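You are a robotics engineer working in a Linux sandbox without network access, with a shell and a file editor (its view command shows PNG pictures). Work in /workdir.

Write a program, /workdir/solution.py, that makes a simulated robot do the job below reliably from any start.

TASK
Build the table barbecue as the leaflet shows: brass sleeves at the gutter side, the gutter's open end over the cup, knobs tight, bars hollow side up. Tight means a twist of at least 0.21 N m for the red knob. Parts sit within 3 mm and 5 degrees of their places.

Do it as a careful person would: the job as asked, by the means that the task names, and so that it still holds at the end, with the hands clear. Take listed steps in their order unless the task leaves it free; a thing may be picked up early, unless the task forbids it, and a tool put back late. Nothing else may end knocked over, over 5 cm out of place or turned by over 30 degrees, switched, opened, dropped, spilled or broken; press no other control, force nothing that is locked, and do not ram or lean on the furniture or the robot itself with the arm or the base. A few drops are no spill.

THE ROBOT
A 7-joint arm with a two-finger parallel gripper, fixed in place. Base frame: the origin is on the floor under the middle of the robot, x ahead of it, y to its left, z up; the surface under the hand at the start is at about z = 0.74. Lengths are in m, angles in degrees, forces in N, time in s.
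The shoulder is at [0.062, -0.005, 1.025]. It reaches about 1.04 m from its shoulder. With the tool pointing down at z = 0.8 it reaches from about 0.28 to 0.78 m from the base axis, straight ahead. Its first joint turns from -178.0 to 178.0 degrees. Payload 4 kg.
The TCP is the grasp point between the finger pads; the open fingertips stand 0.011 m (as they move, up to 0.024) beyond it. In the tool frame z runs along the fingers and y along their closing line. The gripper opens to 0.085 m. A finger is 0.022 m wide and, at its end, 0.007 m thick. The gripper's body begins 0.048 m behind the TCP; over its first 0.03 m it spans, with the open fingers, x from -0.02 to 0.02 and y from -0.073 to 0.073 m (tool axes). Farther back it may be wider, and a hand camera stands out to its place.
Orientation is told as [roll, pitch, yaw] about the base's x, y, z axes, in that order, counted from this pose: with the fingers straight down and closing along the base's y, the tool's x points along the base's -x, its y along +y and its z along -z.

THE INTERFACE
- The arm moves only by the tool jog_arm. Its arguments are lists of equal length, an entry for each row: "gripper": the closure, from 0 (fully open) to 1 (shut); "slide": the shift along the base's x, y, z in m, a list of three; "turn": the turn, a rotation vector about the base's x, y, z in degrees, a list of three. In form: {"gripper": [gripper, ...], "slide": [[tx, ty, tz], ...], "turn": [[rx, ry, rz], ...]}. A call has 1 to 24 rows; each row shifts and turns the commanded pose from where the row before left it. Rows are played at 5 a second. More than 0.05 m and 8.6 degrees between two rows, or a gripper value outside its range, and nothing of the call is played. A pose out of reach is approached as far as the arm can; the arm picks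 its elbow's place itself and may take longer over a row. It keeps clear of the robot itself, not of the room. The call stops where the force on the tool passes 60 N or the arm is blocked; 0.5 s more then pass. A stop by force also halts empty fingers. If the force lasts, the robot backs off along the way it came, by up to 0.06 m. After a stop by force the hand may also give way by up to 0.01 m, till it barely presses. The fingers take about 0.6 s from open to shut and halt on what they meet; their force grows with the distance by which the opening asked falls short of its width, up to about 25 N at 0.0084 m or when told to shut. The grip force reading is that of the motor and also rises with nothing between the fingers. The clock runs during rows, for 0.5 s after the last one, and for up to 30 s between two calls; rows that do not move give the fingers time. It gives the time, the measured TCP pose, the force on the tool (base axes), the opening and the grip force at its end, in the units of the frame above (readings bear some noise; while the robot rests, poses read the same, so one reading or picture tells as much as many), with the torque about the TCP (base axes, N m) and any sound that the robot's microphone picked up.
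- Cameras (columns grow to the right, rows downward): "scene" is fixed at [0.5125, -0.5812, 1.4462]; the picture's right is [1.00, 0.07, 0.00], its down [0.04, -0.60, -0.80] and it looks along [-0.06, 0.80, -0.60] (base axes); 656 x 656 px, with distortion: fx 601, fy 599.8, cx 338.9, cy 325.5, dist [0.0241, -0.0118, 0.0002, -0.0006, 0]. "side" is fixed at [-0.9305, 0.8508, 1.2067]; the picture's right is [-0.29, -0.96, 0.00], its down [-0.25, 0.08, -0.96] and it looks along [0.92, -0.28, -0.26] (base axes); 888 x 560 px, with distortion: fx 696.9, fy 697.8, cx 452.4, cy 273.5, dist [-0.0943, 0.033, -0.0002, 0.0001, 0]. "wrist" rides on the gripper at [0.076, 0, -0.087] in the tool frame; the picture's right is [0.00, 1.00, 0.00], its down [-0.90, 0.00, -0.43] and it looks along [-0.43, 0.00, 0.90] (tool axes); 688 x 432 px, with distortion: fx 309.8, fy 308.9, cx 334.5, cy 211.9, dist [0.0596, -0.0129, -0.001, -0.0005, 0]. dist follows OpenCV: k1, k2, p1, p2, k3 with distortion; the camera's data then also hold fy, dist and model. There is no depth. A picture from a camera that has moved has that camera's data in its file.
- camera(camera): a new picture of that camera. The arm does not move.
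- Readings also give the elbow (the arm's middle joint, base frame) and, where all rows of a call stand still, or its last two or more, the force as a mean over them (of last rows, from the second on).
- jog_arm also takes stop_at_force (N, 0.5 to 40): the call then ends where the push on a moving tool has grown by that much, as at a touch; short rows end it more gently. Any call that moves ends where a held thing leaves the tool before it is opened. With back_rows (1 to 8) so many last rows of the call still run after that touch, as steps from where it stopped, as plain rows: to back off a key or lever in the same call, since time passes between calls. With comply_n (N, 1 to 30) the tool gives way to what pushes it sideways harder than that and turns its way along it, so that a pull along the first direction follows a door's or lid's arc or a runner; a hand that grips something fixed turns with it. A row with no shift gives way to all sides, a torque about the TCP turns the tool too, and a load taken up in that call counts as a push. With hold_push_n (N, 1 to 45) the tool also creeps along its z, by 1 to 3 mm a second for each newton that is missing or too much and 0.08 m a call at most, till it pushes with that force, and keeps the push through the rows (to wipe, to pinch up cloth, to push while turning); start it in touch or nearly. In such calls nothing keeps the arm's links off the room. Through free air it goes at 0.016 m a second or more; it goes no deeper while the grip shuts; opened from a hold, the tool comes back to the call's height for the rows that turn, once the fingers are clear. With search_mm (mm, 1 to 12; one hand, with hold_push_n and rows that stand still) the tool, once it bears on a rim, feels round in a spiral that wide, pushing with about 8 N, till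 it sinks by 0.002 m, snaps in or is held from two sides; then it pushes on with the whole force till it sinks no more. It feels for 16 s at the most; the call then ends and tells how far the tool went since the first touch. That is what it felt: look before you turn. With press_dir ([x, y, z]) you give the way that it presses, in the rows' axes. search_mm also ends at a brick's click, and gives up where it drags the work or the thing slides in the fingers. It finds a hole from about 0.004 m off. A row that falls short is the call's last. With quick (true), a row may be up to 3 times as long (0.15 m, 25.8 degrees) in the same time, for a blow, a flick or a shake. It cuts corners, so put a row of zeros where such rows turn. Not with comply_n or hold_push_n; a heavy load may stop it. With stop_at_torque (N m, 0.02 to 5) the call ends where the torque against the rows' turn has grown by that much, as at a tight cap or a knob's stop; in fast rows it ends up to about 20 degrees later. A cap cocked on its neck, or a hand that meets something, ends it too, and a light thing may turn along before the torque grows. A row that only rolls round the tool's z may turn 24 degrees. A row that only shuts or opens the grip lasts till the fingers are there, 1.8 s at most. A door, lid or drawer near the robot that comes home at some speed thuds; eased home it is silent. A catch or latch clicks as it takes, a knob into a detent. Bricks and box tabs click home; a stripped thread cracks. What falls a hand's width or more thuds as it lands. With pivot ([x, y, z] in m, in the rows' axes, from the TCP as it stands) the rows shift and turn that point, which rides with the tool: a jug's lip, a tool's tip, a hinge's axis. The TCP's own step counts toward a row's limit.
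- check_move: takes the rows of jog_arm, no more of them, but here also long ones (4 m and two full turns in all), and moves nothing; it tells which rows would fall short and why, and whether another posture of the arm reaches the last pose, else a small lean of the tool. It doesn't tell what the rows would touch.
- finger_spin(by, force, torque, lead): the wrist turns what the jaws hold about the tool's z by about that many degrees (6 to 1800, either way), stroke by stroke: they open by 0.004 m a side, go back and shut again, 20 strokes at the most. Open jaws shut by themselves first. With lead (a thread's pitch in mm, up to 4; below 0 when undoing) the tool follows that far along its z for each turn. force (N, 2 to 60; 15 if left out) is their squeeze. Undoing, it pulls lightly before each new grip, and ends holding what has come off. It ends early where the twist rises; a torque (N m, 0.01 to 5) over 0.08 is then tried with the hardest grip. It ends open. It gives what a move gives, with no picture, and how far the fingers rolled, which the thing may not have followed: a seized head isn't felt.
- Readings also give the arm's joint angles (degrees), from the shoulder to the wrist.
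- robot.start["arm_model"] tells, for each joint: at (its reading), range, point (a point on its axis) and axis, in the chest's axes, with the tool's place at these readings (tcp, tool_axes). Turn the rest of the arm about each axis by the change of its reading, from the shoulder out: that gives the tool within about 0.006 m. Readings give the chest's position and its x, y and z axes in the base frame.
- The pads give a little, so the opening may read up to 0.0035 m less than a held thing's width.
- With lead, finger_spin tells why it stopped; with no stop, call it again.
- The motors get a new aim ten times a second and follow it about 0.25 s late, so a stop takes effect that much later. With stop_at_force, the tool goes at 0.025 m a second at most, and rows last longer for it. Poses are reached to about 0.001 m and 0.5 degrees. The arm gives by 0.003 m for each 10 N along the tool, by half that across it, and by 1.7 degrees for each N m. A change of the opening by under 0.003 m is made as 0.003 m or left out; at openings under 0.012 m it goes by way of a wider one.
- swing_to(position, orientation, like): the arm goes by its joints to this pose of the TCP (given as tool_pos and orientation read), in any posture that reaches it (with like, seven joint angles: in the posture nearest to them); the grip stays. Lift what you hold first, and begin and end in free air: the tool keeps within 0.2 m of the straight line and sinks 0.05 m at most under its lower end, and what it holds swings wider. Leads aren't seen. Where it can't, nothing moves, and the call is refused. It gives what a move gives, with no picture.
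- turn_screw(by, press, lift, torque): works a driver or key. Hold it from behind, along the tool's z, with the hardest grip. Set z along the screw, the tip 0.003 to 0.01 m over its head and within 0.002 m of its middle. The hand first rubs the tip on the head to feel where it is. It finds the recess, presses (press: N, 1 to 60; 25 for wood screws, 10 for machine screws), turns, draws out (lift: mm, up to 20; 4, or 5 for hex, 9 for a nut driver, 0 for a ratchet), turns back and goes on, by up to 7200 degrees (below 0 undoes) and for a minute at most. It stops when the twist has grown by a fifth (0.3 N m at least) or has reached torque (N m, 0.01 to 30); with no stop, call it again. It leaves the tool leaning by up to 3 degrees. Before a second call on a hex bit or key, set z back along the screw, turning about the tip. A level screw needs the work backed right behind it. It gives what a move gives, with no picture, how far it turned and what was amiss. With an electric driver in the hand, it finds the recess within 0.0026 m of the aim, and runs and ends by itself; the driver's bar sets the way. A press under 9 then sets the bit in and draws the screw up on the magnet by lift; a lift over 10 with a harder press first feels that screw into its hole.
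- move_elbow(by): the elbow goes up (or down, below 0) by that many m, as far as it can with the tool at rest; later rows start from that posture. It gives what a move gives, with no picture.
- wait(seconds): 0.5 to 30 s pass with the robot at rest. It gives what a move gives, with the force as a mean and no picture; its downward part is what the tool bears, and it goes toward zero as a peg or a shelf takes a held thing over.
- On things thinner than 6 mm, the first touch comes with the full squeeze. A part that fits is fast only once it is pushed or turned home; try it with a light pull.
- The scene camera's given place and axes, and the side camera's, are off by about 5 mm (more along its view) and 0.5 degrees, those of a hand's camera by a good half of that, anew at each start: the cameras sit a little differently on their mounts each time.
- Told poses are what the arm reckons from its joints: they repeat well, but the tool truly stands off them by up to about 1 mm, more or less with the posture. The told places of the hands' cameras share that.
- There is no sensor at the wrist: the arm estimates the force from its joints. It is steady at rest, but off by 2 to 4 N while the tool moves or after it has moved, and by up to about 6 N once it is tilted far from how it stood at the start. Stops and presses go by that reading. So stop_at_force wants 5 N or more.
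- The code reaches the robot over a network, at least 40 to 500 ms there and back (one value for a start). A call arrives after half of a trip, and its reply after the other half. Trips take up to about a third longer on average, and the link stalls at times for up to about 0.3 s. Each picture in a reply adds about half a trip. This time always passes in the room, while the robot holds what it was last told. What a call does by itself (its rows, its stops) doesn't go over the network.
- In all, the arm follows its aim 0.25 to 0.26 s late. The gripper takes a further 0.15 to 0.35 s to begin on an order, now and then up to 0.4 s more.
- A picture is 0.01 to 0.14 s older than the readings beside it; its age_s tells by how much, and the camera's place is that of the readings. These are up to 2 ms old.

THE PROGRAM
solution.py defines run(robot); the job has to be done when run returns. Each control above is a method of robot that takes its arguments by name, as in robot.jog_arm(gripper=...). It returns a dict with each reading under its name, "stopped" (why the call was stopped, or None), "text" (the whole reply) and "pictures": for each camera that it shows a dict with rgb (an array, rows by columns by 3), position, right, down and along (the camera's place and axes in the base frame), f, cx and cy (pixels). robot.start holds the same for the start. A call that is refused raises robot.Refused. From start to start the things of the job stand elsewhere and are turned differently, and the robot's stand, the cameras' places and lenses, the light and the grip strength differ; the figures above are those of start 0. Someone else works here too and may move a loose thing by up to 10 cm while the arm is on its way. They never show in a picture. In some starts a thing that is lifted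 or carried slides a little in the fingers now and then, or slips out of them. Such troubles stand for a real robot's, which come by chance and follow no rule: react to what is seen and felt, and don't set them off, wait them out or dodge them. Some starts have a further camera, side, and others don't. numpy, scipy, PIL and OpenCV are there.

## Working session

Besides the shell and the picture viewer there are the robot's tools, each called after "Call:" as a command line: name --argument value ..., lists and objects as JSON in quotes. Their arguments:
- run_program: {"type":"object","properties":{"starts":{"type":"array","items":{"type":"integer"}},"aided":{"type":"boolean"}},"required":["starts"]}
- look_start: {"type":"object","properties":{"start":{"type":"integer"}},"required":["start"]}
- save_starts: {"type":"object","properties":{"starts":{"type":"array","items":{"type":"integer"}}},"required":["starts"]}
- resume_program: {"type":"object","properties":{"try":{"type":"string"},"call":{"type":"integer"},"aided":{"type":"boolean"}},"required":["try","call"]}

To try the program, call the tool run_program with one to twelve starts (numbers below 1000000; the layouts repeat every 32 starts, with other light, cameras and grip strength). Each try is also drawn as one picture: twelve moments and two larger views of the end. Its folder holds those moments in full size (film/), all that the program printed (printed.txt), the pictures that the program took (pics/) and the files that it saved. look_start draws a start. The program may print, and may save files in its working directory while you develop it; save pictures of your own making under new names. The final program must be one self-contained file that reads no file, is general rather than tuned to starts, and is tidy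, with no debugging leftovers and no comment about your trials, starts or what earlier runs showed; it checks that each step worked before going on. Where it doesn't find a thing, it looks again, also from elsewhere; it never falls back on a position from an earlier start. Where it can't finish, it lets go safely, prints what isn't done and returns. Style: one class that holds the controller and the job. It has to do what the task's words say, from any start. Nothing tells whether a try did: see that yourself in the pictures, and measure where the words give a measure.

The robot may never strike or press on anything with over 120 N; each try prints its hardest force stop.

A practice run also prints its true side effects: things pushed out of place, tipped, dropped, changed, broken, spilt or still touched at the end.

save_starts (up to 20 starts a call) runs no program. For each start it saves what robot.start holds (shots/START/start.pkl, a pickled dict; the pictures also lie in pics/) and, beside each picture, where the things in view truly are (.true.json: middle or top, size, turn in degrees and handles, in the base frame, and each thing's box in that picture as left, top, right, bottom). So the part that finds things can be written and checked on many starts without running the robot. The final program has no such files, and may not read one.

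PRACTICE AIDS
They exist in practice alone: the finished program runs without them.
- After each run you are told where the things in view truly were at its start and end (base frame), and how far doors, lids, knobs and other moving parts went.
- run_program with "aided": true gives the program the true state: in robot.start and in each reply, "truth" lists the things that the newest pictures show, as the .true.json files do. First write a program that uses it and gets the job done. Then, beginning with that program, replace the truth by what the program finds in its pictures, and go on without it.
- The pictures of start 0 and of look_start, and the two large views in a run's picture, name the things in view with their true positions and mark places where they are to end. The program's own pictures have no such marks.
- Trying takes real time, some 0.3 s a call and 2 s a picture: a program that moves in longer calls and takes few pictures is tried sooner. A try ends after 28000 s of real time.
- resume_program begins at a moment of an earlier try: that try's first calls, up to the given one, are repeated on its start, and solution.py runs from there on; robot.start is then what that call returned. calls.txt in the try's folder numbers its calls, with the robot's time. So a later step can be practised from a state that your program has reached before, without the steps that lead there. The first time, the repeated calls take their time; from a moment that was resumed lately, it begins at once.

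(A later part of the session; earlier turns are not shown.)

```bash
cd /workdir && cat src/00_head.py src/10_shapes.py src/15_models.py
```

```text
"""Builds the table barbecue as its leaflet shows."""
import math
from types import SimpleNamespace as Obj

import cv2
import numpy as np
from scipy.spatial import ConvexHull
from scipy.spatial.transform import Rotation as Rot

MM = 0.001
DEG = math.pi / 180
UP = np.array([0.0, 0.0, 1.0])
TABLE = 0.74
MOUNT_SPREAD = (3 * MM, 3 * MM, 6 * MM) + (0.4 * DEG,) * 3
FINGERS_DOWN = np.diag([-1.0, 1.0, -1.0])
FULL_OPENING = 0.085
HAND_LENGTH = 0.3095
STRETCH = (0.26, 0.725)
WRIST_TURN = 150 * DEG
CELL = 2.5 * MM

# Colours as log(red / green) and log(green / blue), counted from the table's wood, with their spread.
TINTS = {'wood': ((0.0, 0.0), 0.045), 'grey': ((-0.19, -0.35), 0.09), 'clay': ((0.16, -0.08), 0.045),
         'red': ((0.7, -0.3), 0.17), 'copper': ((0.27, 0.18), 0.1), 'brass': ((0.03, 0.32), 0.1)}

# For each kind: how many there are, its colour, its footprint, two heights at which it fills that footprint,
# how far over its foot the fingertips stay (all in mm), and the pitch of the hand that suits it (degrees).
KINDS = {
    'base': Obj(count=1, tint='grey', size=(300, 190), levels=(22, 46), round=False),
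    'brick': Obj(count=2, tint='clay', size=(200, 55), levels=(2, 20), round=False, tips=7, pitch=20),
    'gutter': Obj(count=1, tint='copper', size=(250, 26), levels=(8, 18), round=False, tips=5, pitch=20),
    'bar': Obj(count=6, tint='grey', size=(230, 24), levels=(15, 21), round=False, tips=9, pitch=20),
    'rail': Obj(count=2, tint='grey', size=(300, 18), levels=(3, 11), round=False, tips=2.5, pitch=10),
    'knob': Obj(count=4, tint='red', size=(28, 28), levels=(6, 19), round=True, tips=4, pitch=10),
    'cup': Obj(count=1, tint='grey', size=(35, 35), levels=(32, 34), round=True, tips=11, pitch=10),
    'brass sleeve': Obj(count=2, tint='brass', size=(21, 21), levels=(5, 20), round=True, tips=4, pitch=10),
    'black sleeve': Obj(count=2, tint='grey', size=(21, 21), levels=(5, 30), round=True, tips=9, pitch=10)}

# The leaflet's steps. Places are in mm in the base's frame: x towards the cup's end, y away from the gutter's side.
# Each has the height over it at which the part meets what holds it.
STEPS = ([('brick', (0, y, 24.3), 5) for y in (40.4, -40.4)]
         + [('cup', (131.6, -120, 9), 6.5), ('gutter', (0, -116, 50), 6)]
         + [('brass sleeve', (x, -80, 50), 48) for x in (-135, 135)]
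         + [('black sleeve', (x, 80, 50), 58) for x in (-135, 135)]
         + [('rail', (0, 80, 82), 26), ('rail', (0, -80, 72), 26)]
         + [('knob', (x, y, z), 10) for y, z in ((80, 98), (-80, 88)) for x in (-135, 135)]
         + [('bar', (x, 0, 79.3), 9) for x in range(-100, 101, 40)])
BAR_SLOPE = math.atan2(10, 160)
MOST_ROLL = {'brick': 10, 'rail': 20}
THREAD_LEAD = 1.25 * MM / (2 * math.pi)
THREAD_LENGTH = 8 * MM
RIDGE = 30 * DEG
TIGHT = 0.21


def wrap(angle):
    return (angle + math.pi) % (2 * math.pi) - math.pi


class Barbecue:
    """The controller and the job."""

    def __init__(self, robot):
        self.robot = robot
        start = robot.start
        model = start['arm_model']
        self.shoulder = np.array(start['chest position']) + [model['point'][0][0], model['point'][0][1], 0]
        self.aim, self.bias, self.sightings = None, np.zeros(3), []
        self.note(start)
        self.closure = 0.0
        self.mount, self.mount_error = np.eye(4), np.eye(4)
        self.mount = np.linalg.inv(self.tool) @ self.view_of(start['pictures']['wrist']).told
        self.hands, self.wood = {}, {}
        self.make_shapes()
        self.base = self.leaflet = self.table = None
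        self.parts, self.held = [], None
        self.steps = [Obj(number=number, kind=kind, local=self.place_pose(kind, place), entry=entry * MM,
                          listed=True, slack=False) for number, (kind, place, entry) in enumerate(STEPS, 1)]

    trace = False  # dev
    def tell(self, kind): pass  # dev
    def after(self, step, done): pass  # dev

    def log(self, *words):  # dev
        text = ' '.join('%.3f' % w if isinstance(w, (float, np.floating)) else str(w) for w in words)  # dev
        open('log.txt', 'a').write('%6.1f %s\n' % (self.state['time'], text))  # dev
  # dev
    def show(self, T, frame=None):  # dev
        frame = frame if frame is not None else self.base.pose if self.base is not None else np.eye(4)  # dev
        L = np.linalg.inv(frame) @ T  # dev
        return '[%.1f %.1f %.1f | %.2f %.2f %.2f]' % (*L[:3, 3] / MM, *Rot.from_matrix(L[:3, :3]).as_euler('xyz', degrees=True))  # dev

    # ------------------------------------------------------------------ shapes

    @staticmethod
    def pose(position=(0, 0, 0), yaw=0.0, turn=None):
        """A 4 x 4 pose from a position and either a yaw (rad) or a rotation matrix."""
        T = np.eye(4)
        T[:3, :3] = Rot.from_euler('z', yaw).as_matrix() if turn is None else turn
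        T[:3, 3] = position
        return T

    @staticmethod
    def apply(T, points):
        return np.asarray(points, float) @ T[:3, :3].T + T[:3, 3]

    @staticmethod
    def yaw_of(T):
        return math.atan2(T[1, 0], T[0, 0])

    @staticmethod
    def angle_between(A, B):
        """The angle (degrees) between the rotations of two poses."""
        return math.degrees(Rot.from_matrix(A[:3, :3] @ B[:3, :3].T).magnitude())

    @staticmethod
    def prism(axis, outline, start, end):
        """A convex outline (mm, in the two other axes) drawn out along an axis."""
        outline = np.array(outline, float)
        ends = [np.insert(outline, axis, a, axis=1) * MM for a in (start, end)]
        edges = list(zip(*ends))
        for ring in ends:
            edges += zip(ring, np.roll(ring, 1, axis=0))
        corners = np.vstack(ends)
        planes = np.unique(ConvexHull(corners).equations.round(7), axis=0)
        return Obj(corners=corners, planes=planes, edges=edges, rod=None)

    def box(self, x0, x1, y0, y1, z0, z1):
        return self.prism(2, [(x0, y0), (x1, y0), (x1, y1), (x0, y1)], z0, z1)

    def rod(self, x, y, radius, z0, z1):
        """An upright cylinder (mm)."""
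        a = np.arange(20) * math.pi / 10
        solid = self.prism(2, np.c_[x + radius * np.cos(a), y + radius * np.sin(a)], z0, z1)
        solid.edges, solid.rod = [], np.array([x, y, radius, z0, z1]) * MM
        return solid

    def shape(self, solids, rings=(), step=3.0, filler=()):
        """Samples the creases and rims of a union of solids.

        Rings (x, y, radius, z) are the rims of holes; filler solids take up room but show no edges.
        """
        rods = [s.rod for s in solids if s.rod is not None]
        points, tangents, lines = [], [], []
        for a, b in (edge for s in solids for edge in s.edges):
            length = np.linalg.norm(b - a)
            n = max(1, round(length / (step * MM)))
            points.append(a + np.outer((np.arange(n) + 0.5) / n, b - a))
            tangents.append(np.tile((b - a) / length, (n, 1)))
        circles = [(x, y, r, z) for x, y, r, z0, z1 in rods for z in (z0, z1)]
        for x, y, r, z in circles + [np.array(ring) * MM for ring in rings]:
            n = max(16, round(2 * math.pi * r / (step * MM)))
            a = np.arange(n) * 2 * math.pi / n
            points.append(np.c_[x + r * np.cos(a), y + r * np.sin(a), np.full(n, z)])
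            tangents.append(np.c_[-np.sin(a), np.cos(a), np.zeros(n)])
        lines = np.concatenate([np.full(len(p), i) for i, p in enumerate(points)])
        points, tangents = np.vstack(points), np.vstack(tangents)
        keep = self.is_crease(solids, points, tangents) | (lines > lines.max() - len(circles) - len(rings))
        solids = solids + list(filler)
        corners = np.vstack([s.corners for s in solids])
        low, high = corners.min(0), corners.max(0)
        return Obj(solids=solids, rods=rods, step=step * MM, points=points[keep], tangents=tangents[keep],
                   lines=lines[keep], low=low, high=high, skin=np.vstack([points, corners]),
                   hull=solids if len(solids) < 3 else [self.box(*np.c_[low, high].ravel() / MM)])

    @staticmethod
    def is_crease(solids, points, tangents):
        """False for samples that lie inside the union or on a flat joint of two solids."""
        u = np.cross(tangents, [0.31, 0.57, 0.76])
        u /= np.linalg.norm(u, axis=1, keepdims=True)
        a = np.arange(24) * math.pi / 12
        around = points[:, None] + 0.3 * MM * (u[:, None] * np.cos(a)[:, None]
                                               + np.cross(tangents, u)[:, None] * np.sin(a)[:, None])
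        inside = np.zeros(around.shape[:2], bool)
        for s in solids:
            inside |= (around @ s.planes[:, :3].T + s.planes[:, 3]).max(-1) < 1e-6
        count = inside.sum(1)
        return (count < 11) | ((count > 13) & (count < 22))

    @staticmethod
    def hidden(solids, points, eye):
        """True where a solid lies between a point and the eye (all in one frame)."""
        out = np.zeros(len(points), bool)
        rays = eye - points
        first = 0.3 * MM / np.linalg.norm(rays, axis=1)
        for s in solids:
            height = points @ s.planes[:, :3].T + s.planes[:, 3] + 0.15 * MM
            slope = rays @ s.planes[:, :3].T
            slope[np.abs(slope) < 1e-12] = 1e-12
            t = -height / slope
            enter = np.maximum(np.where(slope < 0, t, 0).max(1), first)
            out |= enter < np.where(slope > 0, t, 1).min(1)
        return out

    def contour(self, shape, eye):
        """The edge samples of a shape that an eye (in the shape's frame) sees, with the rods' flanks."""
        points, tangents, lines = [shape.points], [shape.tangents], [shape.lines]
        for x, y, r, z0, z1 in shape.rods:
            way = math.atan2(eye[1] - y, eye[0] - x)
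            far = math.hypot(eye[0] - x, eye[1] - y)
            if far > 1.2 * r:
                z = np.arange(z0 + shape.step / 2, z1, shape.step)
                for a in (way - math.acos(r / far), way + math.acos(r / far)):
                    points.append(np.c_[np.full((len(z), 2), (x + r * math.cos(a), y + r * math.sin(a))), z])
                    tangents.append(np.tile(UP, (len(z), 1)))
                    lines.append(np.full(len(z), -1))
        points, tangents, lines = np.vstack(points), np.vstack(tangents), np.concatenate(lines)
        seen = ~self.hidden(shape.solids, points, eye)
        return points[seen], tangents[seen], lines[seen]

    def clearance(self, shape, T, things, table=True):
        """About the least distance (m, 0.02 at most) from a shape at pose T to the table and to things."""
        least = min(0.02, self.apply(T, shape.skin)[:, 2].min() - TABLE) if table else 0.02
        for thing in things:
            other, between = self.shapes[thing.kind], np.linalg.inv(thing.pose) @ T
            for points, body in ((self.apply(between, shape.skin), other),
                                 (self.apply(np.linalg.inv(between), other.skin), shape)):
                points = points[((points > body.low - 0.02) & (points < body.high + 0.02)).all(1)]
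                if not len(points):
                    break
                for s in body.solids:
                    least = min(least, (points @ s.planes[:, :3].T + s.planes[:, 3]).max(1).min())
        return least

    def make_shapes(self):
        """The parts and the base in mm: x runs along a thing, z up from its foot."""
        box, rod, prism = self.box, self.rod, self.prism
        base = [box(-149.8, 149.8, -94.8, 94.8, 20, 25), box(107.4, 156.6, -142.5, -97, 9, 15.5),
                box(107.4, 156.6, -145, -95, 5, 9)]
        rail, bar, gutter = [], [], [box(-125, 125, -10, 10, 6, 8.5), box(-125, -122.5, -10, 10, 6, 20)]
        for s in (-1, 1):
            base += [box(-149.8, 149.8, 92 * s, 94.8 * s, 25, 47.8), box(147 * s, 149.8 * s, -94.8, 94.8, 25, 47.8),
                     box(-101.5, 101.5, 7.4 * s, 11.2 * s, 25, 29.5), box(-101.5, 101.5, 69.5 * s, 73.3 * s, 25, 29.5),
                     box(65.2 * s, 74.8 * s, -134.8, -94.8, 40.5, 48), box(65.2 * s, 74.8 * s, -132, -100, 48, 55),
                     box(65.2 * s, 74.8 * s, -132, -130, 55, 60.5), box(65.2 * s, 74.8 * s, -102, -100, 55, 60.5)]
            bar += [prism(0, [(0, 5.3), (12 * s, 17.2), (9.5 * s, 18.1), (0, 9)], -115, 115),
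                    prism(0, [(12 * s, 17.2), (12 * s, 22), (9.5 * s, 22), (9.5 * s, 18.1)], -115, 115)]
            gutter += [box(-125, 125, 10 * s, 12.9 * s, 6, 20), box(77 * s, 80 * s, -11, 11, 0, 6)]
            rail += [prism(1, [(100 * s, 0), (150 * s, 0), (150 * s, 16), (109 * s, 16), (100 * s, 7)], -9, 9)]
            for t in (-1, 1):
                base += [box(123 * s, 147 * s, 68 * t, 92 * t, 25, 50), rod(135 * s, 80 * t, 3.8, 50, 103 + 5 * t),
                         box(101.5 * s, 105.3 * s, 7.4 * t, 73.3 * t, 25, 29.5)]
                bar += [prism(0, [(0, 0), (11.8 * s, 0), (11.8 * s, 17), (0, 5.3)], 92.8 * t, 96.6 * t)]
        rail += [prism(1, [(x, 0), (x + 40, 0), (x + 40, 7), (x + 31, 16), (x + 9, 16), (x, 7)], -9, 9)
                 for x in range(-100, 100, 40)]
        angle, radius = np.arange(48) * math.pi / 24, np.tile([14.1, 13.0, 12.85, 13.0], 12)
        knob = prism(2, np.c_[radius * np.cos(angle), radius * np.sin(angle)], 4.6, 20)
        knob.edges, knob.planes = knob.edges[:48:4] + knob.edges[48:], rod(0, 0, 12.55, 4.6, 20).planes
        self.shapes = {
            'base': self.shape(base, [(131.6, -120, 18.8, 15.5)], 4.0,
                               [box(152 * s, 178 * s, -42, 42, 31, 45) for s in (-1, 1)]),
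            'leaflet': self.shape([prism(0, [(0, 1), (139, 263), (139.5, 262.7), (0.5, 0.7)], -210, 210)], step=8.0,
                                  filler=[prism(0, [(3, 1), (139, 255), (200, 1)], -208, 208)]),
            'brick': self.shape([box(-100, 100, -27.3, 27.3, 0.5, 21.6)]),
            'cup': self.shape([rod(0, 0, 17.5, 1, 34)], [(0, 0, 15.8, 34)], 2.0),
            'gutter': self.shape(gutter),
            'brass sleeve': self.shape([rod(0, 0, 10.45, 0, 22)], [(0, 0, 4.4, 22)], 1.5),
            'black sleeve': self.shape([rod(0, 0, 10.45, 0, 32)], [(0, 0, 4.4, 32)], 1.5),
            'rail': self.shape(rail, [(x, 0, 4.65, 16) for x in (-135, 135)]),
            'knob': self.shape([knob], step=2.0, filler=[rod(0, 0, 7, 0, 4.6)]),
            'bar': self.shape(bar)}

    @staticmethod
    def tip_length(width):
        """How far the fingertips stand beyond the TCP at an opening."""
        return math.sqrt(0.057 ** 2 - (width / 2 - 0.0057) ** 2) - 0.0329

    def hand_shape(self, width):
        """The hand at an opening, in the tool frame; its cover is what it hides from its own camera."""
        key = round(width / MM)
        if key not in self.hands:
            w, tip = key / 2, self.tip_length(key * MM) / MM
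            links = [(11, [(w, tip), (w + 7.5, tip), (w + 16, tip - 36), (w, tip - 39)]),
                     (14, [(w + 3, tip - 38), (w + 19, tip - 32), (w + 44, tip - 58), (w + 3, tip - 62)]),
                     (20, [(w + 3, tip - 50), (w + 18, tip - 50), (22, -100), (7, -100)]),
                     (10, [(w + 28, tip - 48), (w + 42, tip - 50), (80, -100), (30, -100)])]
            solids = [self.prism(0, np.array(outline) * (s, 1), -half, half) for half, outline in links for s in (-1, 1)]
            solids.append(self.box(-20, 20, -40, 40, -100, -53))
            body = [self.rod(0, 0, 43, -250, -85), self.box(55, 108, -20, 20, -125, -72),
                    self.box(-62, -38, -20, 20, -120, -78), self.box(40, 88, -48, 48, -175, -125)]
            self.hands[key] = self.shape(solids + body, step=5.0)
            self.hands[key].cover = solids
        return self.hands[key]
```

```bash
cd /workdir && cat src/20_camera.py src/30_find.py
```

```text
    # ------------------------------------------------------------------ pictures

    def view_of(self, picture, width=None):
        """Prepares a picture for measuring; width is the grip's opening, given for the wrist camera."""
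        u, _, vt = np.linalg.svd(np.array([picture[k] for k in ('right', 'down', 'along')], float).T)
        rgb = np.asarray(picture['rgb'], np.float32)
        smooth = cv2.GaussianBlur(rgb, (0, 0), 0.7)
        told = self.pose(picture['position'], turn=u @ vt)
        return Obj(rgb=smooth, told=told, width=width, shift=np.eye(4),
                   tool=None if width is None else told @ np.linalg.inv(self.mount),
                   focal=np.array([picture['f'], picture.get('fy', picture['f'])]),
                   centre=np.array([picture['cx'], picture['cy']]),
                   dist=np.array(picture.get('dist', np.zeros(5)), float),
                   dx=cv2.Sobel(smooth, -1, 1, 0, ksize=1, scale=0.5),
                   dy=cv2.Sobel(smooth, -1, 0, 1, ksize=1, scale=0.5))

    def eye(self, view):
        """The camera's pose, with the measured error of its mount."""
        return view.told @ (view.shift if view.tool is None else self.mount_error)

    def project(self, view, points):
        """Pixels of points of the base frame; those behind or far beside the camera get -1000."""
        eye = self.eye(view)
        q = (points - eye[:3, 3]) @ eye[:3, :3]
        depth = np.maximum(q[..., 2], 1e-4)
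        x, y = q[..., 0] / depth, q[..., 1] / depth
        k1, k2, p1, p2, k3 = view.dist
        r = x * x + y * y
        s = 1 + r * (k1 + r * (k2 + r * k3))
        uv = np.stack([x * s + 2 * p1 * x * y + p2 * (r + 2 * x * x),
                       y * s + p1 * (r + 2 * y * y) + 2 * p2 * x * y], -1) * view.focal + view.centre
        uv[r > 2.0] = -1000
        return uv

    @staticmethod
    def sample(image, uv, how=cv2.INTER_LINEAR):
        """Values of an image at pixels given as rows x columns x 2."""
        return cv2.remap(image, uv.astype(np.float32), None, how, borderMode=cv2.BORDER_CONSTANT)

    @staticmethod
    def in_frame(view, uv, margin=4):
        h, w = view.rgb.shape[:2]
        return (uv[..., 0] > margin) & (uv[..., 0] < w - 1 - margin) & (uv[..., 1] > margin) & (uv[..., 1] < h - 1 - margin)

    def covered(self, view, points, things):
        """True for the points that the hand or one of the things hides in a view."""
        eye = self.eye(view)[:3, 3]
        bodies = [(self.shapes[thing.kind], thing.pose) for thing in things]
        bodies = [(shape.hull, shape.solids, T) for shape, T in bodies]
        if view.tool is not None:
            hand = self.hand_shape(view.width)
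            bodies.append((hand.hull, hand.cover, view.tool))
        out = np.zeros(len(points), bool)
        for hull, solids, T in bodies:
            back = np.linalg.inv(T)
            local, source = self.apply(back, points), self.apply(back, eye)
            maybe = self.hidden(hull, local, source) & ~out
            if maybe.any():
                out[maybe] = self.hidden(solids, local[maybe], source)
        return out

    def visible_edges(self, view, shape, T, others=()):
        """The edge samples of a shape at pose T that a view shows, with their pixels and normals."""
        eye = self.eye(view)[:3, 3]
        local, tangents, lines = self.contour(shape, self.apply(np.linalg.inv(T), eye))
        points = self.apply(T, local)
        uv = self.project(view, points)
        keep = self.in_frame(view, uv)
        keep[keep] = ~self.covered(view, points[keep], others)
        along = self.project(view, points + MM * tangents @ T[:3, :3].T) - uv
        size = np.linalg.norm(along, axis=1)
        keep &= size > 0.3 * MM * view.focal[0] / np.linalg.norm(points - eye, axis=1)
        along = along[keep] / size[keep, None]
        return Obj(view=view, local=local[keep], tangents=tangents[keep], lines=lines[keep], uv=uv[keep],
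                   normal=np.c_[-along[:, 1], along[:, 0]])

    def match_edges(self, edges, reach):
        """Looks across each expected edge for the picture's edge: its offset (px) and its weight."""
        view, normal = edges.view, edges.normal
        if not len(normal):
            edges.offset = edges.weight = np.zeros(0)
            return edges
        steps = np.arange(-reach - 0.5, reach + 0.51, 0.5)
        uv = edges.uv[:, None] + normal[:, None] * steps[:, None]
        dx, dy = (self.sample(g, uv, cv2.INTER_CUBIC) for g in (view.dx, view.dy))
        nx, ny = normal[:, 0, None, None], normal[:, 1, None, None]
        across = np.linalg.norm(dx * nx + dy * ny, axis=2)
        along = np.linalg.norm(dy * nx - dx * ny, axis=2)
        contrast = across / (self.sample(view.rgb, uv).mean(2) + 40)
        mid = np.s_[:, 1:-1]
        peak = (across[mid] >= across[:, :-2]) & (across[mid] > across[:, 2:]) & (across[mid] > 1.6 * along[mid])
        weight = peak * np.clip((contrast[mid] - 0.02) / 0.06, 0, 1)
        best = (weight * contrast[mid] ** 0.5 * np.exp(-(steps[1:-1] / reach) ** 2)).argmax(1)
        rows = np.arange(len(best))
        a, b, c = (across[rows, best + k] for k in range(3))
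        edges.offset = steps[best + 1] + 0.25 * np.clip((c - a) / np.maximum(2 * b - a - c, 1e-6), -1, 1)
        edges.weight = weight[rows, best]
        return edges

    def edge_slopes(self, edges, points):
        """How many pixels across its edge a sample moves for each metre along the base axes."""
        eye = self.eye(edges.view)
        q = (points - eye[:3, 3]) @ eye[:3, :3]
        n = edges.normal * edges.view.focal / q[:, 2:]
        return np.c_[n, -(n * q[:, :2]).sum(1) / q[:, 2]] @ eye[:3, :3].T

    def nudge(self, twist):
        return self.pose(twist[:3], turn=Rot.from_rotvec(twist[3:]).as_matrix())

    def fit(self, shape, T, views, free, others=(), reaches=(5, 3, 2, 1.5), mount=False):
        """Moves a shape onto the edges in the views.

        free gives how far it may shift (m) and turn (rad) along its own axes. With mount, the error
        of the wrist camera's mount is fitted too. Returns the pose and the share of edges found.
        """
        spread = np.r_[np.maximum(free, 1e-7), np.array(MOUNT_SPREAD) if mount else np.full(6, 1e-7)]
        moved = np.zeros(12)
        for reach in reaches:
            found = [self.match_edges(self.visible_edges(v, shape, T, others), reach) for v in views]
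            for scale in (0.6, 0.4, 0.3):
                H, g = np.diag(spread ** -2.0), -moved / spread ** 2
                for e in found:
                    points, eye = self.apply(T, e.local), self.eye(e.view)
                    miss = e.offset + ((e.uv - self.project(e.view, points)) * e.normal).sum(1)
                    slope = self.edge_slopes(e, points)
                    J = np.c_[slope @ T[:3, :3], np.cross(points - T[:3, 3], slope) @ T[:3, :3],
                              -slope @ eye[:3, :3], -np.cross(points - eye[:3, 3], slope) @ eye[:3, :3]]
                    w = e.weight / (1 + (miss / (scale * reach)) ** 2) ** 2
                    H += J.T @ (J * w[:, None])
                    g += J.T @ (w * miss)
                step = np.linalg.solve(H, g)
                moved += step
                T = T @ self.nudge(step[:6])
                if mount:
                    self.mount_error = self.mount_error @ self.nudge(step[6:])
        found = [self.match_edges(self.visible_edges(v, shape, T, others), 1.5) for v in views]
        hits = np.concatenate([e.weight * (np.abs(e.offset) < 1.0) for e in found])
        return Obj(pose=T, seen=len(hits), share=hits.mean() if len(hits) else 0.0, hits=hits,
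                   local=np.vstack([e.local for e in found]))

    def ends_match(self, kind, T, views, others=()):
        """How well the edges that run across a long part at pose T suit the views; 0 where none shows."""
        shape = self.shapes[kind]
        across = np.abs(shape.tangents[:, 0]) < 0.5
        ends = Obj(solids=shape.solids, rods=[], points=shape.points[across], tangents=shape.tangents[across],
                   lines=shape.lines[across])
        found = [self.match_edges(self.visible_edges(view, ends, T, others), 2) for view in views]
        return sum((e.weight * np.exp(-e.offset ** 2) - 0.3).sum() for e in found)

    def fit_part(self, kind, T, views, free, others=(), reaches=(8, 5, 3, 2, 1.5), slide=0.0):
        """Fits a part. A long one is also tried up to slide (m) along itself; a round one keeps its yaw."""
        shape = self.shapes[kind]
        if kind == 'knob':
            fit = max((self.fit(shape, T @ self.pose(yaw=yaw * DEG), views, [*free[:5], 0.2], others, reaches)
                       for yaw in (0, 10, 20)), key=lambda fit: fit.share)
            fit.ridge = self.yaw_of(fit.pose)
            fit.pose = fit.pose @ self.pose(yaw=-self.yaw_of(np.linalg.inv(T) @ fit.pose))
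            return fit
        if KINDS[kind].round:
            return self.fit(shape, T, views, [*free[:5], 0], others, reaches)
        if slide:
            T = self.fit(shape, T, views, [0, *free[1:]], others, reaches).pose
            shifts = np.arange(-slide, slide + 0.1 * MM, MM)
            scores = [self.ends_match(kind, T @ self.pose([x, 0, 0]), views, others) - 2 * abs(x) / slide for x in shifts]
            T, reaches = T @ self.pose([shifts[np.argmax(scores)], 0, 0]), reaches[-3:]
        return self.fit(shape, T, views, free, others, reaches)

    # ------------------------------------------------------------------ finding

    def tints(self, view):
        """For each pixel, how likely it is to show each of the TINTS."""
        if not hasattr(view, 'tints'):
            logs = np.log(view.rgb + 8)
            colour = np.dstack([logs[..., :2] - logs[..., 1:], logs[..., 1]])
            a, c = colour[..., 0], colour[..., 1]
            wood = (view.rgb[..., 0] > 100) & (c > 0.28) & (c < 0.65) & (c - a > 0.05) & (c - a < 0.33)
            camera = view.tool is None
            if wood.mean() > 0.1 or (camera not in self.wood and wood.any()):
                self.wood[camera] = np.median(colour[wood], axis=0)
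            colour -= self.wood.get(camera, np.float32([0.25, 0.43, 5.0]))
            odds = {name: (1 + ((colour[..., :2] - np.float32(tint)) ** 2).sum(-1) / (6 * size ** 2)) ** -4 / size ** 2
                    for name, (tint, size) in TINTS.items()}
            dark = np.clip((-colour[..., 2] - 0.6) / 0.3, 0, 1) * (colour[..., 1] < 0.03)
            odds['grey'] += dark * (odds['wood'] + odds['clay'])
            odds['wood'] *= 1 - dark
            odds['clay'] *= 1 - dark
            total = sum(odds.values())
            view.tints = {name: value / total for name, value in odds.items()}
        return view.tints

    def clear_pixels(self, view, things):
        """1 for the pixels that show neither the hand nor one of the things."""
        key = [thing.pose.tobytes() for thing in things]
        if getattr(view, 'clear_of', None) == key:
            return view.clear
        h, w = view.rgb.shape[:2]
        grid = np.stack(np.meshgrid(np.arange(1.5, w, 4), np.arange(1.5, h, 4)), -1)
        lens = np.array([[view.focal[0], 0, view.centre[0]], [0, view.focal[1], view.centre[1]], [0, 0, 1]])
        rays = cv2.undistortPoints(grid.reshape(-1, 1, 2), lens, view.dist)[:, 0]
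        clear = ~self.covered(view, self.apply(self.eye(view), 2 * np.c_[rays, np.ones(len(rays))]), things)
        view.clear = cv2.resize(cv2.erode(clear.reshape(grid.shape[:2]).astype(np.float32), np.ones((3, 3))), (w, h))
        view.clear_of = key
        return view.clear

    def tint_map(self, tint, levels, views, ground, things=()):
        """How much the columns over points of the table show a tint; steep views count most."""
        total, weights = np.zeros(ground.shape[:2], np.float32), np.zeros(ground.shape[:2], np.float32)
        for view in views:
            both = np.dstack([self.tints(view)[tint], self.clear_pixels(view, things)])
            low, high = (self.sample(both, self.project(view, ground + z * MM * UP)) for z in levels)
            rays = self.eye(view)[:3, 3] - ground
            weight = (np.minimum(low, high)[..., 1] > 0.99) * (rays[..., 2] ** 2 / (rays ** 2).sum(-1)) ** 3
            total += weight * np.minimum(low, high)[..., 0]
            weights += weight
        return total / np.maximum(weights, 1e-4)

    def ground(self, frame, xs, ys, margin=0.0):
        """A grid over the table: its coordinates in a level frame, and its points."""
        X, Y = np.meshgrid(*[np.arange(low - margin, high + margin, CELL) for low, high in (xs, ys)])
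        return X, Y, self.apply(frame, np.dstack([X, Y, np.zeros_like(X)]))

    @staticmethod
    def stencil(kind, yaw):
        """A filter that gives 1 for a kind's footprint with bare table around it."""
        length, width = KINDS[kind].size
        n = math.ceil((math.hypot(length, width) / 2 + 16) * MM / CELL)
        X, Y = np.meshgrid(*[np.arange(-n, n + 1) * CELL / MM] * 2)
        x, y = np.abs(X * math.cos(yaw) + Y * math.sin(yaw)), np.abs(Y * math.cos(yaw) - X * math.sin(yaw))
        out = np.hypot(x, y) - width / 2 if length == width else np.maximum(x - length / 2, y - width / 2)
        stress = 1 + 2 * (x > length / 2 - 10)
        inside, band = np.clip(0.5 - out / 2, 0, 1) * stress, np.clip(4 - np.abs(out - 6), 0, 1) * stress
        return (inside / inside.sum() - band / band.sum()).astype(np.float32)

    def candidates(self, kind, views, frame, xs, ys, count, things=()):
        """The poses within xs and ys (m, in a level frame) where the colours suit a kind of part best."""
        X, Y, ground = self.ground(frame, xs, ys, KINDS[kind].size[0] * MM / 2 + 0.02)
        tint = self.tint_map(KINDS[kind].tint, KINDS[kind].levels, views, ground, things)
        if self.table is not None:
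            tint *= self.on_table(ground)
        best, turn = np.full(X.shape, -1.0), np.zeros(X.shape)
        for yaw in [0.0] if KINDS[kind].round else np.arange(0, 180, 2.5) * DEG:
            score = cv2.filter2D(tint, -1, self.stencil(kind, yaw))
            turn[score > best] = yaw
            best = np.maximum(best, score)
        best[(X < xs[0]) | (X > xs[1]) | (Y < ys[0]) | (Y > ys[1])] = -1
        found = []
        while len(found) < count and best.max() > 0.12:
            at = np.unravel_index(best.argmax(), best.shape)
            found.append(Obj(pose=frame @ self.pose([X[at], Y[at], 0], turn[at]), score=best[at]))
            dx, dy, c, s = X - X[at], Y - Y[at], math.cos(turn[at]), math.sin(turn[at])
            length, width = np.array(KINDS[kind].size) * MM
            best[(np.abs(dx * c + dy * s) < 0.7 * length) & (np.abs(dy * c - dx * s) < 0.7 * width)] = -1
        return found

    def on_table(self, points, margin=0.0):
        local = self.apply(np.linalg.inv(self.table.pose), points)[..., :2]
        return ((local > self.table.bounds[0] + margin) & (local < self.table.bounds[1] - margin)).all(-1)

    def measure_table(self, views):
        """The table's bounds, in a frame that lies where the base now stands."""
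        X, Y, ground = self.ground(self.base.pose, (-0.9, 0.9), (-0.5, 0.4))
        wood = self.tint_map('wood', (0, 0), views, ground) > 0.6
        xs, ys = X[0, wood.sum(0) > 30], Y[wood.sum(1) > 60, 0]
        self.table = Obj(pose=self.base.pose, bounds=np.array([[xs.min(), ys.min()], [xs.max(), ys.max()]]))

    def find_leaflet(self, scene, views):
        """The leaflet behind the base, by its outline."""
        shape, free = self.shapes['leaflet'], [0.05, 0.05, 0, 0.01, 0, 0.15]
        starts = [self.base.pose @ self.pose([x, y, 0], yaw * DEG)
                  for x in np.arange(-0.12, 0.13, 0.04) for y in (0.12, 0.155, 0.19) for yaw in (-6, 6)]
        rough = max((self.fit(shape, T, [scene], free, reaches=(16, 10, 6, 4)) for T in starts), key=lambda f: f.share)
        best = max((self.fit(shape, rough.pose @ self.pose([0, y, 0]), views, free, [self.base], (12, 8, 4, 2))
                    for y in (-0.015, 0, 0.015)), key=lambda f: f.share)
        self.log('leaflet', rough.share, self.show(rough.pose), best.share, best.seen, self.show(best.pose))  # dev
        self.leaflet = Obj(kind='leaflet', pose=best.pose)

    def fit_lying(self, kind, T, views, others, slack=0.005, reaches=(5, 3, 2, 1.5), slide=0.0):
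        """Fits a part that rests on something level."""
        return self.fit_part(kind, T, views, [slack, slack, 0, 0, 0, 6 * slack], others, reaches, slide)

    def gutter_way(self, T, views, others):
        """The gutter's pose, turned end for end if its open end shows on the other side."""
        ways = [self.fit_lying('gutter', T @ self.pose(yaw=yaw), views, others, 0.002, (3, 2, 1.5)).pose for yaw in (0, math.pi)]
        self.log('   gutter way', [round(self.ends_match('gutter', way, views, others), 1) for way in ways])  # dev
        return max(ways, key=lambda way: self.ends_match('gutter', way, views, others))

    def steepest(self, views, T, count):
        """The views that look most steeply at a place and have it in the clear."""
        def rank(view):
            ray = self.eye(view)[:3, 3] - T[:3, 3]
            shown = self.in_frame(view, self.project(view, T[:3, 3][None]), 15)[0]
            return 2 * (shown and not self.covered(view, T[:3, 3][None], [self.leaflet])[0]) + ray[2] / np.linalg.norm(ray)
        return sorted(views, key=rank)[-count:]

    def missing(self, kind):
        return KINDS[kind].count - sum(part.kind == kind for part in self.parts)

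    def find_parts(self, views, xs, ys):
        """Looks within xs and ys (table's frame) for the parts that the list lacks, the long ones first."""
        for small in (False, True):
            found = []
            for kind in list(KINDS)[1:]:
                if KINDS[kind].round == small and self.missing(kind) > 0:
                    for guess in self.candidates(kind, views, self.table.pose, xs, ys, self.missing(kind) + 5, self.things()):
                        fit = self.fit_lying(kind, guess.pose, self.steepest(views, guess.pose, 3), self.things())
                        self.log('   ', kind, guess.score, fit.share, fit.seen, self.show(fit.pose))  # dev
                        if fit.seen > 40 and (fit.share > 0.33 and guess.score > 0.3 and (kind == 'knob' or not small)
                                              or fit.share > 0.45 and small):
                            found.append((fit.share + guess.score, kind, fit.pose))
            for _, kind, T in sorted(found, key=lambda entry: -entry[0]):
                if self.missing(kind) > 0 and not any(self.overlap(kind, T, part) for part in self.parts):
                    T = self.gutter_way(T, views, self.things()) if kind == 'gutter' else T
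                    self.parts.append(Obj(kind=kind, pose=T, place=None))

    def overlap(self, kind, T, thing):
        """Whether a part at pose T would stand inside a thing."""
        inner, outer = self.shapes[kind], self.shapes[thing.kind]
        spine = np.linspace([inner.low[0], 0, inner.high[2]], [inner.high[0], 0, inner.high[2]], 40) * (0.9, 0, 0.5)
        spine = self.apply(np.linalg.inv(thing.pose) @ T, spine)
        return ((spine > outer.low) & (spine < outer.high)).all(1).mean() > 0.15

    def things(self, but=None):
        return [self.base, self.leaflet] + [part for part in self.parts if part is not but]
```

```bash
cd /workdir && cat src/40_arm.py src/50_survey.py
```

```text
    # ------------------------------------------------------------------ arm

    def hand_pose(self, position, yaw, lean=(0, 0, 0)):
        """The tool pose with the fingers down, turned by yaw and then leant by a rotation vector."""
        turn = Rot.from_rotvec(lean) * Rot.from_euler('z', yaw)
        return self.pose(position, turn=turn.as_matrix() @ FINGERS_DOWN)

    def yaw_and_lean(self, T):
        axis = np.cross(-UP, T[:3, 2])
        size = np.linalg.norm(axis)
        lean = axis * math.atan2(size, -T[2, 2]) / max(size, 1e-9)
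        return self.yaw_of(Rot.from_rotvec(-lean).as_matrix() @ T[:3, :3] @ FINGERS_DOWN), lean

    def bearing(self, position):
        return math.atan2(position[1] - self.shoulder[1], position[0] - self.shoulder[0])

    def wrist_turn(self, T):
        """About the last joint's angle (rad) at a tool pose; 0 has the camera away from the robot."""
        return wrap(self.yaw_and_lean(T)[0] - self.bearing(T[:3, 3]) + math.pi)

    def stretch(self, T):
        """The distance from the shoulder to the wrist at a tool pose."""
        return np.linalg.norm(T[:3, 3] - HAND_LENGTH * T[:3, 2] - self.shoulder)

    def reachable(self, T):
        return STRETCH[0] < self.stretch(T) < STRETCH[1] and abs(self.wrist_turn(T)) < WRIST_TURN

    def note(self, reply):
        """Keeps a reply's readings; where the arm stopped or fell short, it is aimed where it is."""
        self.state = reply
        turn = Rot.from_euler('xyz', reply['orientation'], degrees=True).as_matrix() @ FINGERS_DOWN
        self.tool = self.pose(reply['tool_pos'] + self.bias, turn=turn)
        self.width = reply['gripper_width']
        if reply['stopped'] or self.aim is None or not self.near(self.tool, self.aim, 12 * MM, 4):
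            self.aim = self.tool.copy()
        return reply

    def near(self, A, B, distance, degrees):
        return np.linalg.norm(A[:3, 3] - B[:3, 3]) < distance and self.angle_between(A, B) < degrees

    def within_reach(self, T):
        """A tool pose, moved level towards or away from the shoulder as far as it takes to reach it."""
        wrist = T[:3, 3] - HAND_LENGTH * T[:3, 2] - self.shoulder
        out = math.hypot(wrist[0], wrist[1])
        allowed = math.sqrt(max(np.clip(np.linalg.norm(wrist), *STRETCH) ** 2 - wrist[2] ** 2, 0))
        return self.shifted(T, (allowed / out - 1) * wrist * (1, 1, 0))

    def path(self, start, goal, pace):
        """Poses from start to goal, pace (m) apart at most, round the shoulder and clear of the wrist's stop."""
        (yaw0, lean0), (yaw1, lean1) = self.yaw_and_lean(start), self.yaw_and_lean(goal)
        lean0, lean1 = Rot.from_euler('z', -yaw0).apply(lean0), Rot.from_euler('z', -yaw1).apply(lean1)
        p0, p1 = start[:3, 3], goal[:3, 3]
        sweep = wrap(self.bearing(p1) - self.bearing(p0))
        wrist = self.wrist_turn(start)
        if abs(wrist) > 2.4:
            joint = self.state['joint angles'][6] * DEG
            wrist = joint + wrap(wrist - joint) if self.angle_between(start, self.tool) < 10 else wrist
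        turn = self.wrist_turn(goal) - wrist + sweep
        if self.angle_between(start, goal) < 12 and abs(sweep) < 0.2:
            turn = wrap(yaw1 - yaw0)
        r0, r1 = (np.linalg.norm((p - self.shoulder)[:2]) for p in (p0, p1))
        length = math.hypot(np.linalg.norm(p1 - p0), 0.3 * sweep * max(r0, r1) * (abs(sweep) > 0.5))
        n = max(1, math.ceil(length / pace - 1e-6), math.ceil((abs(turn) + np.linalg.norm(lean1 - lean0)) / (8 * DEG)))
        poses = []
        for t in np.arange(1, n + 1) / n:
            p = p0 + t * (p1 - p0)
            if abs(sweep) > 0.5:
                a, r = self.bearing(p0) + t * sweep, r0 + t * (r1 - r0)
                p[:2] = self.shoulder[:2] + r * np.array([math.cos(a), math.sin(a)])
            yaw = yaw0 + t * turn
            poses.append(self.hand_pose(p, yaw, Rot.from_euler('z', yaw).apply(lean0 + t * (lean1 - lean0))))
        return poses

    def room(self, T):
        """The clearance of the hand, and of what it holds, at a tool pose."""
        things = self.things(but=self.held and self.held.part)
        least = self.clearance(self.hand_shape(self.width), T, things)
        if self.held:
            least = min(least, self.clearance(self.shapes[self.held.part.kind], T @ self.held.grip, things))
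        return least

    def travel(self, goal):
        """Goes to a pose through free air. True if it got there, with what it held."""
        pace = 0.03 if self.held else 0.04
        for _ in range(2):
            if not self.near(self.tool, self.aim, 2 * MM, 1):
                self.aim = self.tool.copy()
            stop = self.move(*self.route(goal, 0.6 * pace), pace=pace)
            if stop: self.log('NOTE travel', stop[:60], np.round(self.state['joint angles']))  # dev
            if self.held and not self.holding():
                return False
            if not stop:
                return True
            self.rise(0.03)
            self.straighten()
        return False

    def straighten(self):
        """Brings a twisted arm into its plain posture, with the elbow up; it does so high over the table."""
        joints = self.state['joint angles']
        if joints[1] > 0 and abs(joints[2]) < 50:
            return
        self.rise(max(TABLE + 0.33 - self.tool[2, 3], 0.0))
        bearing, wrist = self.bearing(self.tool[:3, 3]), float(np.clip(joints[6], -120, 120))
        position = [*(self.shoulder[:2] + 0.4 * np.array([math.cos(bearing), math.sin(bearing)])), TABLE + 0.33]
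        yaw = wrap(bearing - math.pi + wrist * DEG) / DEG
        try:
            self.note(self.robot.swing_to(position=position, orientation=[0, 0, yaw],
                                          like=[bearing / DEG, 20, 0, 85, 0, 75, wrist]))
        except self.robot.Refused:
            self.log('NOTE swing refused')  # dev
            return
        self.aim = self.tool.copy()
        self.log('NOTE straightened', np.round(joints), np.round(self.state['joint angles']), self.state['stopped'])  # dev

    def route(self, goal, pace):
        """Poses that lead up as far as it takes, low over all that stands in the way, and straight down to a goal."""
        way = [self.aim] + self.path(self.aim, goal, pace)
        rises = []
        for T in way:
            rise = 0.0
            while rise < 0.2 and self.room(self.within_reach(self.shifted(T, rise * UP))) < 0.016:
                rise += 0.008
            rises.append(T[2, 3] + rise)
        steps = np.arange(len(way))
        heights = [np.max(rises - 0.012 * np.maximum(np.abs(steps - k) - 2, 0)) for k in steps]
        heights = np.maximum([T[2, 3] for T in way], np.minimum(heights, max(rises)))
        way = [self.within_reach(self.shifted(T, (z - T[2, 3]) * UP)) for T, z in zip(way, heights)]
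        return [way[0], *way, way[-1], goal]

    def rise(self, height, **options):
        return self.move(self.within_reach(self.shifted(self.aim, height * UP)), **options)

    def play(self, poses, **options):
        """Sends poses as rows; returns why the arm stopped, or None."""
        for k in range(0, len(poses), 24):
            chain = [self.aim] + poses[k:k + 24]
            steps = list(zip(chain, chain[1:]))
            self.aim = chain[-1]
            self.note(self.robot.jog_arm(
                gripper=[self.closure] * len(steps),
                slide=[(b[:3, 3] - a[:3, 3]).tolist() for a, b in steps],
                turn=[Rot.from_matrix(b[:3, :3] @ a[:3, :3].T).as_rotvec(degrees=True).tolist() for a, b in steps],
                **options))
            if self.trace: self.log('      jog', len(steps), ((self.tool - chain[-1])[:3, 3] / MM).round(1), 'moved', ((chain[-1] - chain[0])[:3, 3] / MM).round(1), '%.2f' % self.angle_between(self.tool, chain[-1]), self.state['stopped'])  # dev
            if self.state['stopped'] or self.aim is not chain[-1]:
                return self.state['stopped'] or 'fell short'
        return None

    def move(self, *goals, pace=0.04, **options):
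        poses = []
        for goal in goals:
            poses += self.path(poses[-1] if poses else self.aim, goal, pace)
        return self.play(poses, **options)

    @staticmethod
    def shifted(T, shift):
        T = T.copy()
        T[:3, 3] += shift
        return T

    def set_opening(self, width):
        self.closure = float(np.clip(1 - width / FULL_OPENING, 0, 1))
        self.play([self.aim])

    def settle(self, goal, tolerance, **options):
        """Brings the measured pose onto a goal nearby. False if something stopped it."""
        if self.move(self.shifted(goal, (self.aim - self.tool)[:3, 3]), pace=0.01, **options):
            return False
        for _ in range(3):
            if self.near(self.tool, goal, tolerance, 0.2):
                break
            error = Rot.from_matrix(goal[:3, :3] @ self.tool[:3, :3].T).as_rotvec()
            turn = Rot.from_rotvec(0.7 * error).as_matrix() @ self.aim[:3, :3]
            self.move(self.pose(self.aim[:3, 3] + 0.7 * (goal - self.tool)[:3, 3], turn=turn))
        return True

    def look(self, camera='wrist'):
        picture = self.robot.camera(camera=camera)['pictures'][camera]
        if camera != 'wrist':
            return self.view_of(picture)
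        self.match_readings(picture['position'])
        return self.view_of(picture, self.width)

    def match_readings(self, camera):
        """Splits the way from the tool's reading to the camera's told place into the mount and a fixed bias."""
        self.sightings.append(np.c_[self.tool[:3, :3], np.eye(3), np.array(camera) - self.state['tool_pos']])
        rows = np.vstack(self.sightings + [0.3 * np.eye(3, 7, 3)])
        self.mount[:3, 3], self.bias = np.linalg.lstsq(rows[:, :6], rows[:, 6], rcond=None)[0].reshape(2, 3)
        self.tool[:3, 3] = self.state['tool_pos'] + self.bias

    def viewpoint(self, target, height, turn=0.0):
        """A tool pose, height (m) over the table, that has a point in the clear middle of the wrist picture."""
        bearing, out = self.bearing(target), np.linalg.norm((target - self.shoulder)[:2])
        away = np.array([math.cos(bearing), math.sin(bearing), 0])
        lean = np.clip((out - 0.38) / 0.3, 0, 1.3) * 25 * DEG * (1 if abs(turn) < 1 else 0.4)
        T = self.hand_pose([0, 0, TABLE + height], bearing - math.pi + turn, lean * np.cross(away, UP))
        eye = T @ self.mount
        ray = eye[:3, :3] @ [0, -0.12, 1]
        seen = eye[:3, 3] + ray * (target[2] - eye[2, 3]) / ray[2]
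        return self.within_reach(self.shifted(T, (target - seen) * (1, 1, 0)))

    def look_at(self, target, height, turn=0.0):
        goal = self.viewpoint(np.asarray(target), height, turn)
        self.travel(goal) if self.leaflet else self.move(goal)
        return self.look()

    def views_of(self, target):
        """Wrist pictures of a point from three sides."""
        self.closure = 0.0
        turns = [60, 0, -60][::1 if self.wrist_turn(self.aim) > 0 else -1]
        return [self.look_at(target, 0.22, turn * DEG) for turn in turns]

    # ------------------------------------------------------------------ survey

    def guess_base(self, views, xs, ys):
        """The best fit of the base within xs and ys (m, robot's frame), or None."""
        fits = [self.fit(self.shapes['base'], guess.pose @ self.pose(yaw=flip), views,
                         [0.02, 0.02, 0.003, 0.004, 0.004, 0.05], reaches=(10, 7, 5, 4, 3, 2))
                for guess in self.candidates('base', views, self.pose(TABLE * UP), xs, ys, 3) for flip in (0, math.pi)]
        best = max(fits, key=lambda fit: fit.share * min(fit.seen, 400), default=None)
        self.log('guess', [round(f.share, 2) for f in fits])  # dev
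        return self.pose([*best.pose[:2, 3], TABLE], self.yaw_of(best.pose)) if best and best.share > 0.26 else None

    def measure_base(self, rough):
        """Looks at the base from five sides, which also tells how the wrist camera sits. True if it was there."""
        turns = [130, 60, 0, -60, -130][::1 if self.wrist_turn(self.aim) > 0 else -1]
        views = [self.look_at(rough[:3, 3] + 0.03 * UP, 0.2, turn * DEG) for turn in turns]
        x, y = rough[:2, 3]
        guesses = self.candidates('base', views, self.pose(TABLE * UP), (x - 0.12, x + 0.12), (y - 0.12, y + 0.12), 1)
        results, known = [], self.mount_error
        for T in [guess.pose @ self.pose(yaw=flip) for guess in guesses for flip in (0, math.pi)]:
            self.mount_error = np.eye(4)
            fit = self.fit(self.shapes['base'], T, views, [0.01, 0.01, 0, 0, 0, 0.03],
                           [Obj(kind=part.kind, pose=T @ part.place.local) for part in self.parts if part.place],
                           (10, 8, 6, 5, 4, 3, 2, 2, 1.5), mount=True)
            front = fit.hits[fit.local[:, 1] < -0.1]
            results.append((front.mean(), fit, self.mount_error))
            self.log('base', fit.share, front.mean(), self.show(fit.pose, np.eye(4)), self.show(self.mount_error, np.eye(4)))  # dev
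        _, fit, self.mount_error = max(results, key=lambda result: result[0], default=(0, None, known))
        if fit is None or fit.share < 0.5:
            self.mount_error = known
            return None
        self.note_base(fit.pose)
        return views

    def note_base(self, T):
        """Takes a new pose of the base; the parts in place go along."""
        self.base = Obj(kind='base', pose=self.pose([*T[:2, 3], TABLE], self.yaw_of(T)))
        for part in self.parts:
            if part.place:
                part.pose = self.base.pose @ part.place.local

    def follow_base(self, views):
        """Checks in pictures of it that the base has not shifted, and follows it if it has."""
        fit = self.fit(self.shapes['base'], self.base.pose, views, [0.004, 0.004, 0, 0, 0, 0.01], self.parts,
                       (10, 8, 6, 4, 3, 2))
        self.log('NOTE follow', fit.share, self.show(fit.pose))  # dev
        if fit.share < 0.35:
            self.find_base(self.look('scene'))
        elif not self.near(fit.pose, self.base.pose, 1.5 * MM, 0.3):
            self.note_base(fit.pose)

    def find_base(self, scene):
        """Finds the base, by the scene camera or else by a sweep of the wrist camera. Returns the views of it."""
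        area = (-0.2, 1.0), (-0.9, 0.9)
        rough = self.guess_base([scene], *area)
        views = rough is not None and self.measure_base(rough)
        if not views:
            sweep = [self.look_at([*(self.shoulder[:2] + 0.55 * np.array([math.cos(a), math.sin(a)])), TABLE], 0.3)
                     for a in np.arange(-60, 91, 30) * DEG]
            rough = self.guess_base(sweep, *area)
            views = rough is not None and self.measure_base(rough)
        return views

    def table_views(self, turn=0.0):
        """Wrist pictures that cover the table."""
        spots = [(-0.46, -0.08), (-0.28, -0.15), (0, -0.22), (0.28, -0.15), (0.47, -0.08), (0.32, 0.08)]
        spots = self.apply((self.table or self.base).pose, np.c_[spots, np.zeros(len(spots))])
        if np.linalg.norm(spots[0] - self.aim[:3, 3]) > np.linalg.norm(spots[-1] - self.aim[:3, 3]):
            spots = spots[::-1]
        return [self.look_at(spot, 0.26, turn) for spot in spots]

    def survey(self):
        """Finds the base, the leaflet, the table and the parts. False without the base."""
        self.set_opening(FULL_OPENING)
        self.straighten()
        views = self.find_base(self.view_of(self.robot.start['pictures']['scene']))
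        if not views:
            return False
        views += self.table_views()
        self.measure_table(views)
        self.find_leaflet(self.look('scene'), views)
        if not self.rescan(views, self.table.bounds):
            self.look_again(turns=(-70, 0))
        for part in self.parts:  # dev
            self.log(part.kind, self.show(part.pose))  # dev
        return True

    def on_its_foot(self, T):
        """Whether a part at pose T stands level on the table."""
        return abs(T[2, 3] - TABLE) < 0.002 and T[2, 2] > math.cos(3 * DEG)

    def rescan(self, views, bounds):
        """Forgets the parts on the table within bounds (table's frame) and finds them anew. True if none is missing."""
        def within(part):
            at = self.apply(np.linalg.inv(self.table.pose), part.pose[:3, 3])[:2]
            return self.on_its_foot(part.pose) and (at > bounds[0]).all() and (at < bounds[1]).all()

        self.parts = [part for part in self.parts if not within(part)]
        self.find_parts(views, *(bounds + [[-0.01], [0.01]]).T)
        self.log('rescan', {kind: self.missing(kind) for kind in list(KINDS)[1:] if self.missing(kind)})  # dev
        return not any(self.missing(kind) for kind in list(KINDS)[1:])

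    def look_again(self, turns=(0, -70)):
        """Goes over the whole table, from one side after another while a part is missing."""
        self.closure = 0.0
        views = []
        for turn in turns:
            views += self.table_views(turn * DEG)
            if self.rescan(views, self.table.bounds):
                return

    def heights(self, points, things):
        """The height of what lies under points, leaving the posts out."""
        heights = np.full(len(points), TABLE)
        for thing in things:
            for solid in self.shapes[thing.kind].solids:
                if thing is not self.base or solid.rod is None:
                    planes = solid.planes @ np.linalg.inv(thing.pose)
                    slopes = np.where(np.abs(planes[:, 2]) < 1e-6, 1e-6, planes[:, 2])
                    z = -(points[:, :2] @ planes[:, :2].T + planes[:, 3]) / slopes
                    top, bottom = z[:, slopes > 0].min(1), z[:, slopes < 0].max(1)
                    heights = np.where(top > bottom, np.maximum(heights, top), heights)
        return heights

    def dropped(self, kind, T, things):
        """The pose in which a part would come to rest if let down from T."""
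        T = self.pose(T[:3, 3], self.yaw_of(T))
        length, width = np.array(KINDS[kind].size) * MM * (0.3 if KINDS[kind].round else 0.49)
        x, y = (grid.ravel() for grid in np.meshgrid(np.linspace(-length, length, 41), (-width, 0, width)))
        heights = self.heights(self.apply(T, np.c_[x, y, 0 * x]), things)
        slopes = np.zeros(1) if KINDS[kind].round else np.linspace(-0.5, 0.5, 101)
        middles = (heights - slopes[:, None] * x).max(1)
        best = np.argmin(middles + 1e-4 * np.abs(slopes))
        T[2, 3] = middles[best]
        return T @ self.nudge([0, 0, 0, 0, -math.atan(slopes[best]), 0])

    def find_askew(self, kind, last, place, views):
        """The pose of a part that has come to rest near where it last was, or at its place; else None."""
        things, steps = self.things(), np.arange(-3, 4) * 0.01
        if KINDS[kind].round:
            starts = [self.pose([x, y, 0]) for x in steps for y in steps]
        else:
            starts = [self.pose([x, y, 0], yaw * DEG) for x in steps[1::2] for y in steps for yaw in (-5, 0, 5)]
        starts = [self.dropped(kind, last @ T, things) for T in starts]
        starts += [self.shifted(place, z * UP) for z in (0, 0.005, 0.01) if self.near(last, place, 0.08, 180)]
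        shape, free = self.shapes[kind], [0.006, 0.006, 0.004, 0.1, 0.05, 0.05 * (not KINDS[kind].round)]
        rough = sorted((self.fit(shape, T, views, free, things, (9, 5)) for T in starts), key=lambda fit: -fit.hits.sum())
        fits = [self.fit_part(kind, fit.pose, views, free, things, (5, 3, 2, 1.5), 0.02) for fit in rough[:6]]
        self.log('NOTE askew', ['%.2f/%d' % (fit.share, fit.seen) for fit in fits[:3]])  # dev
        fits = [fit for fit in fits if fit.share > 0.5 and fit.seen > 80
                and not any(self.overlap(kind, fit.pose, part) for part in self.parts if part.kind == kind)]
        return max(fits, key=lambda fit: fit.hits.sum()).pose if fits else None

    def search(self, part, last, step):
        """Finds a part again that was last known at a pose. Returns it if it lies askew or on the base."""
        self.parts = [other for other in self.parts if other is not part]
        spot = np.array([*last[:2, 3], self.heights(last[None, :3, 3], self.things())[0]])
        views = self.views_of(spot)
        if np.linalg.norm(spot - self.base.pose[:3, 3]) < 0.2:
            self.follow_base(views)
        pose = self.find_askew(part.kind, last, self.base.pose @ step.local, views)
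        askew = pose is not None and pose[2, 3] > TABLE + 0.003
        if askew:
            self.log('NOTE found askew', self.show(pose))  # dev
            part.pose = self.gutter_way(pose, views, self.things()) if part.kind == 'gutter' else pose
            self.parts.append(part)
        middle = self.apply(np.linalg.inv(self.table.pose), spot)[:2]
        if not self.rescan(views, np.clip([middle - 0.13, middle + 0.13], *self.table.bounds)):
            self.look_again()
        return part if askew else None
```

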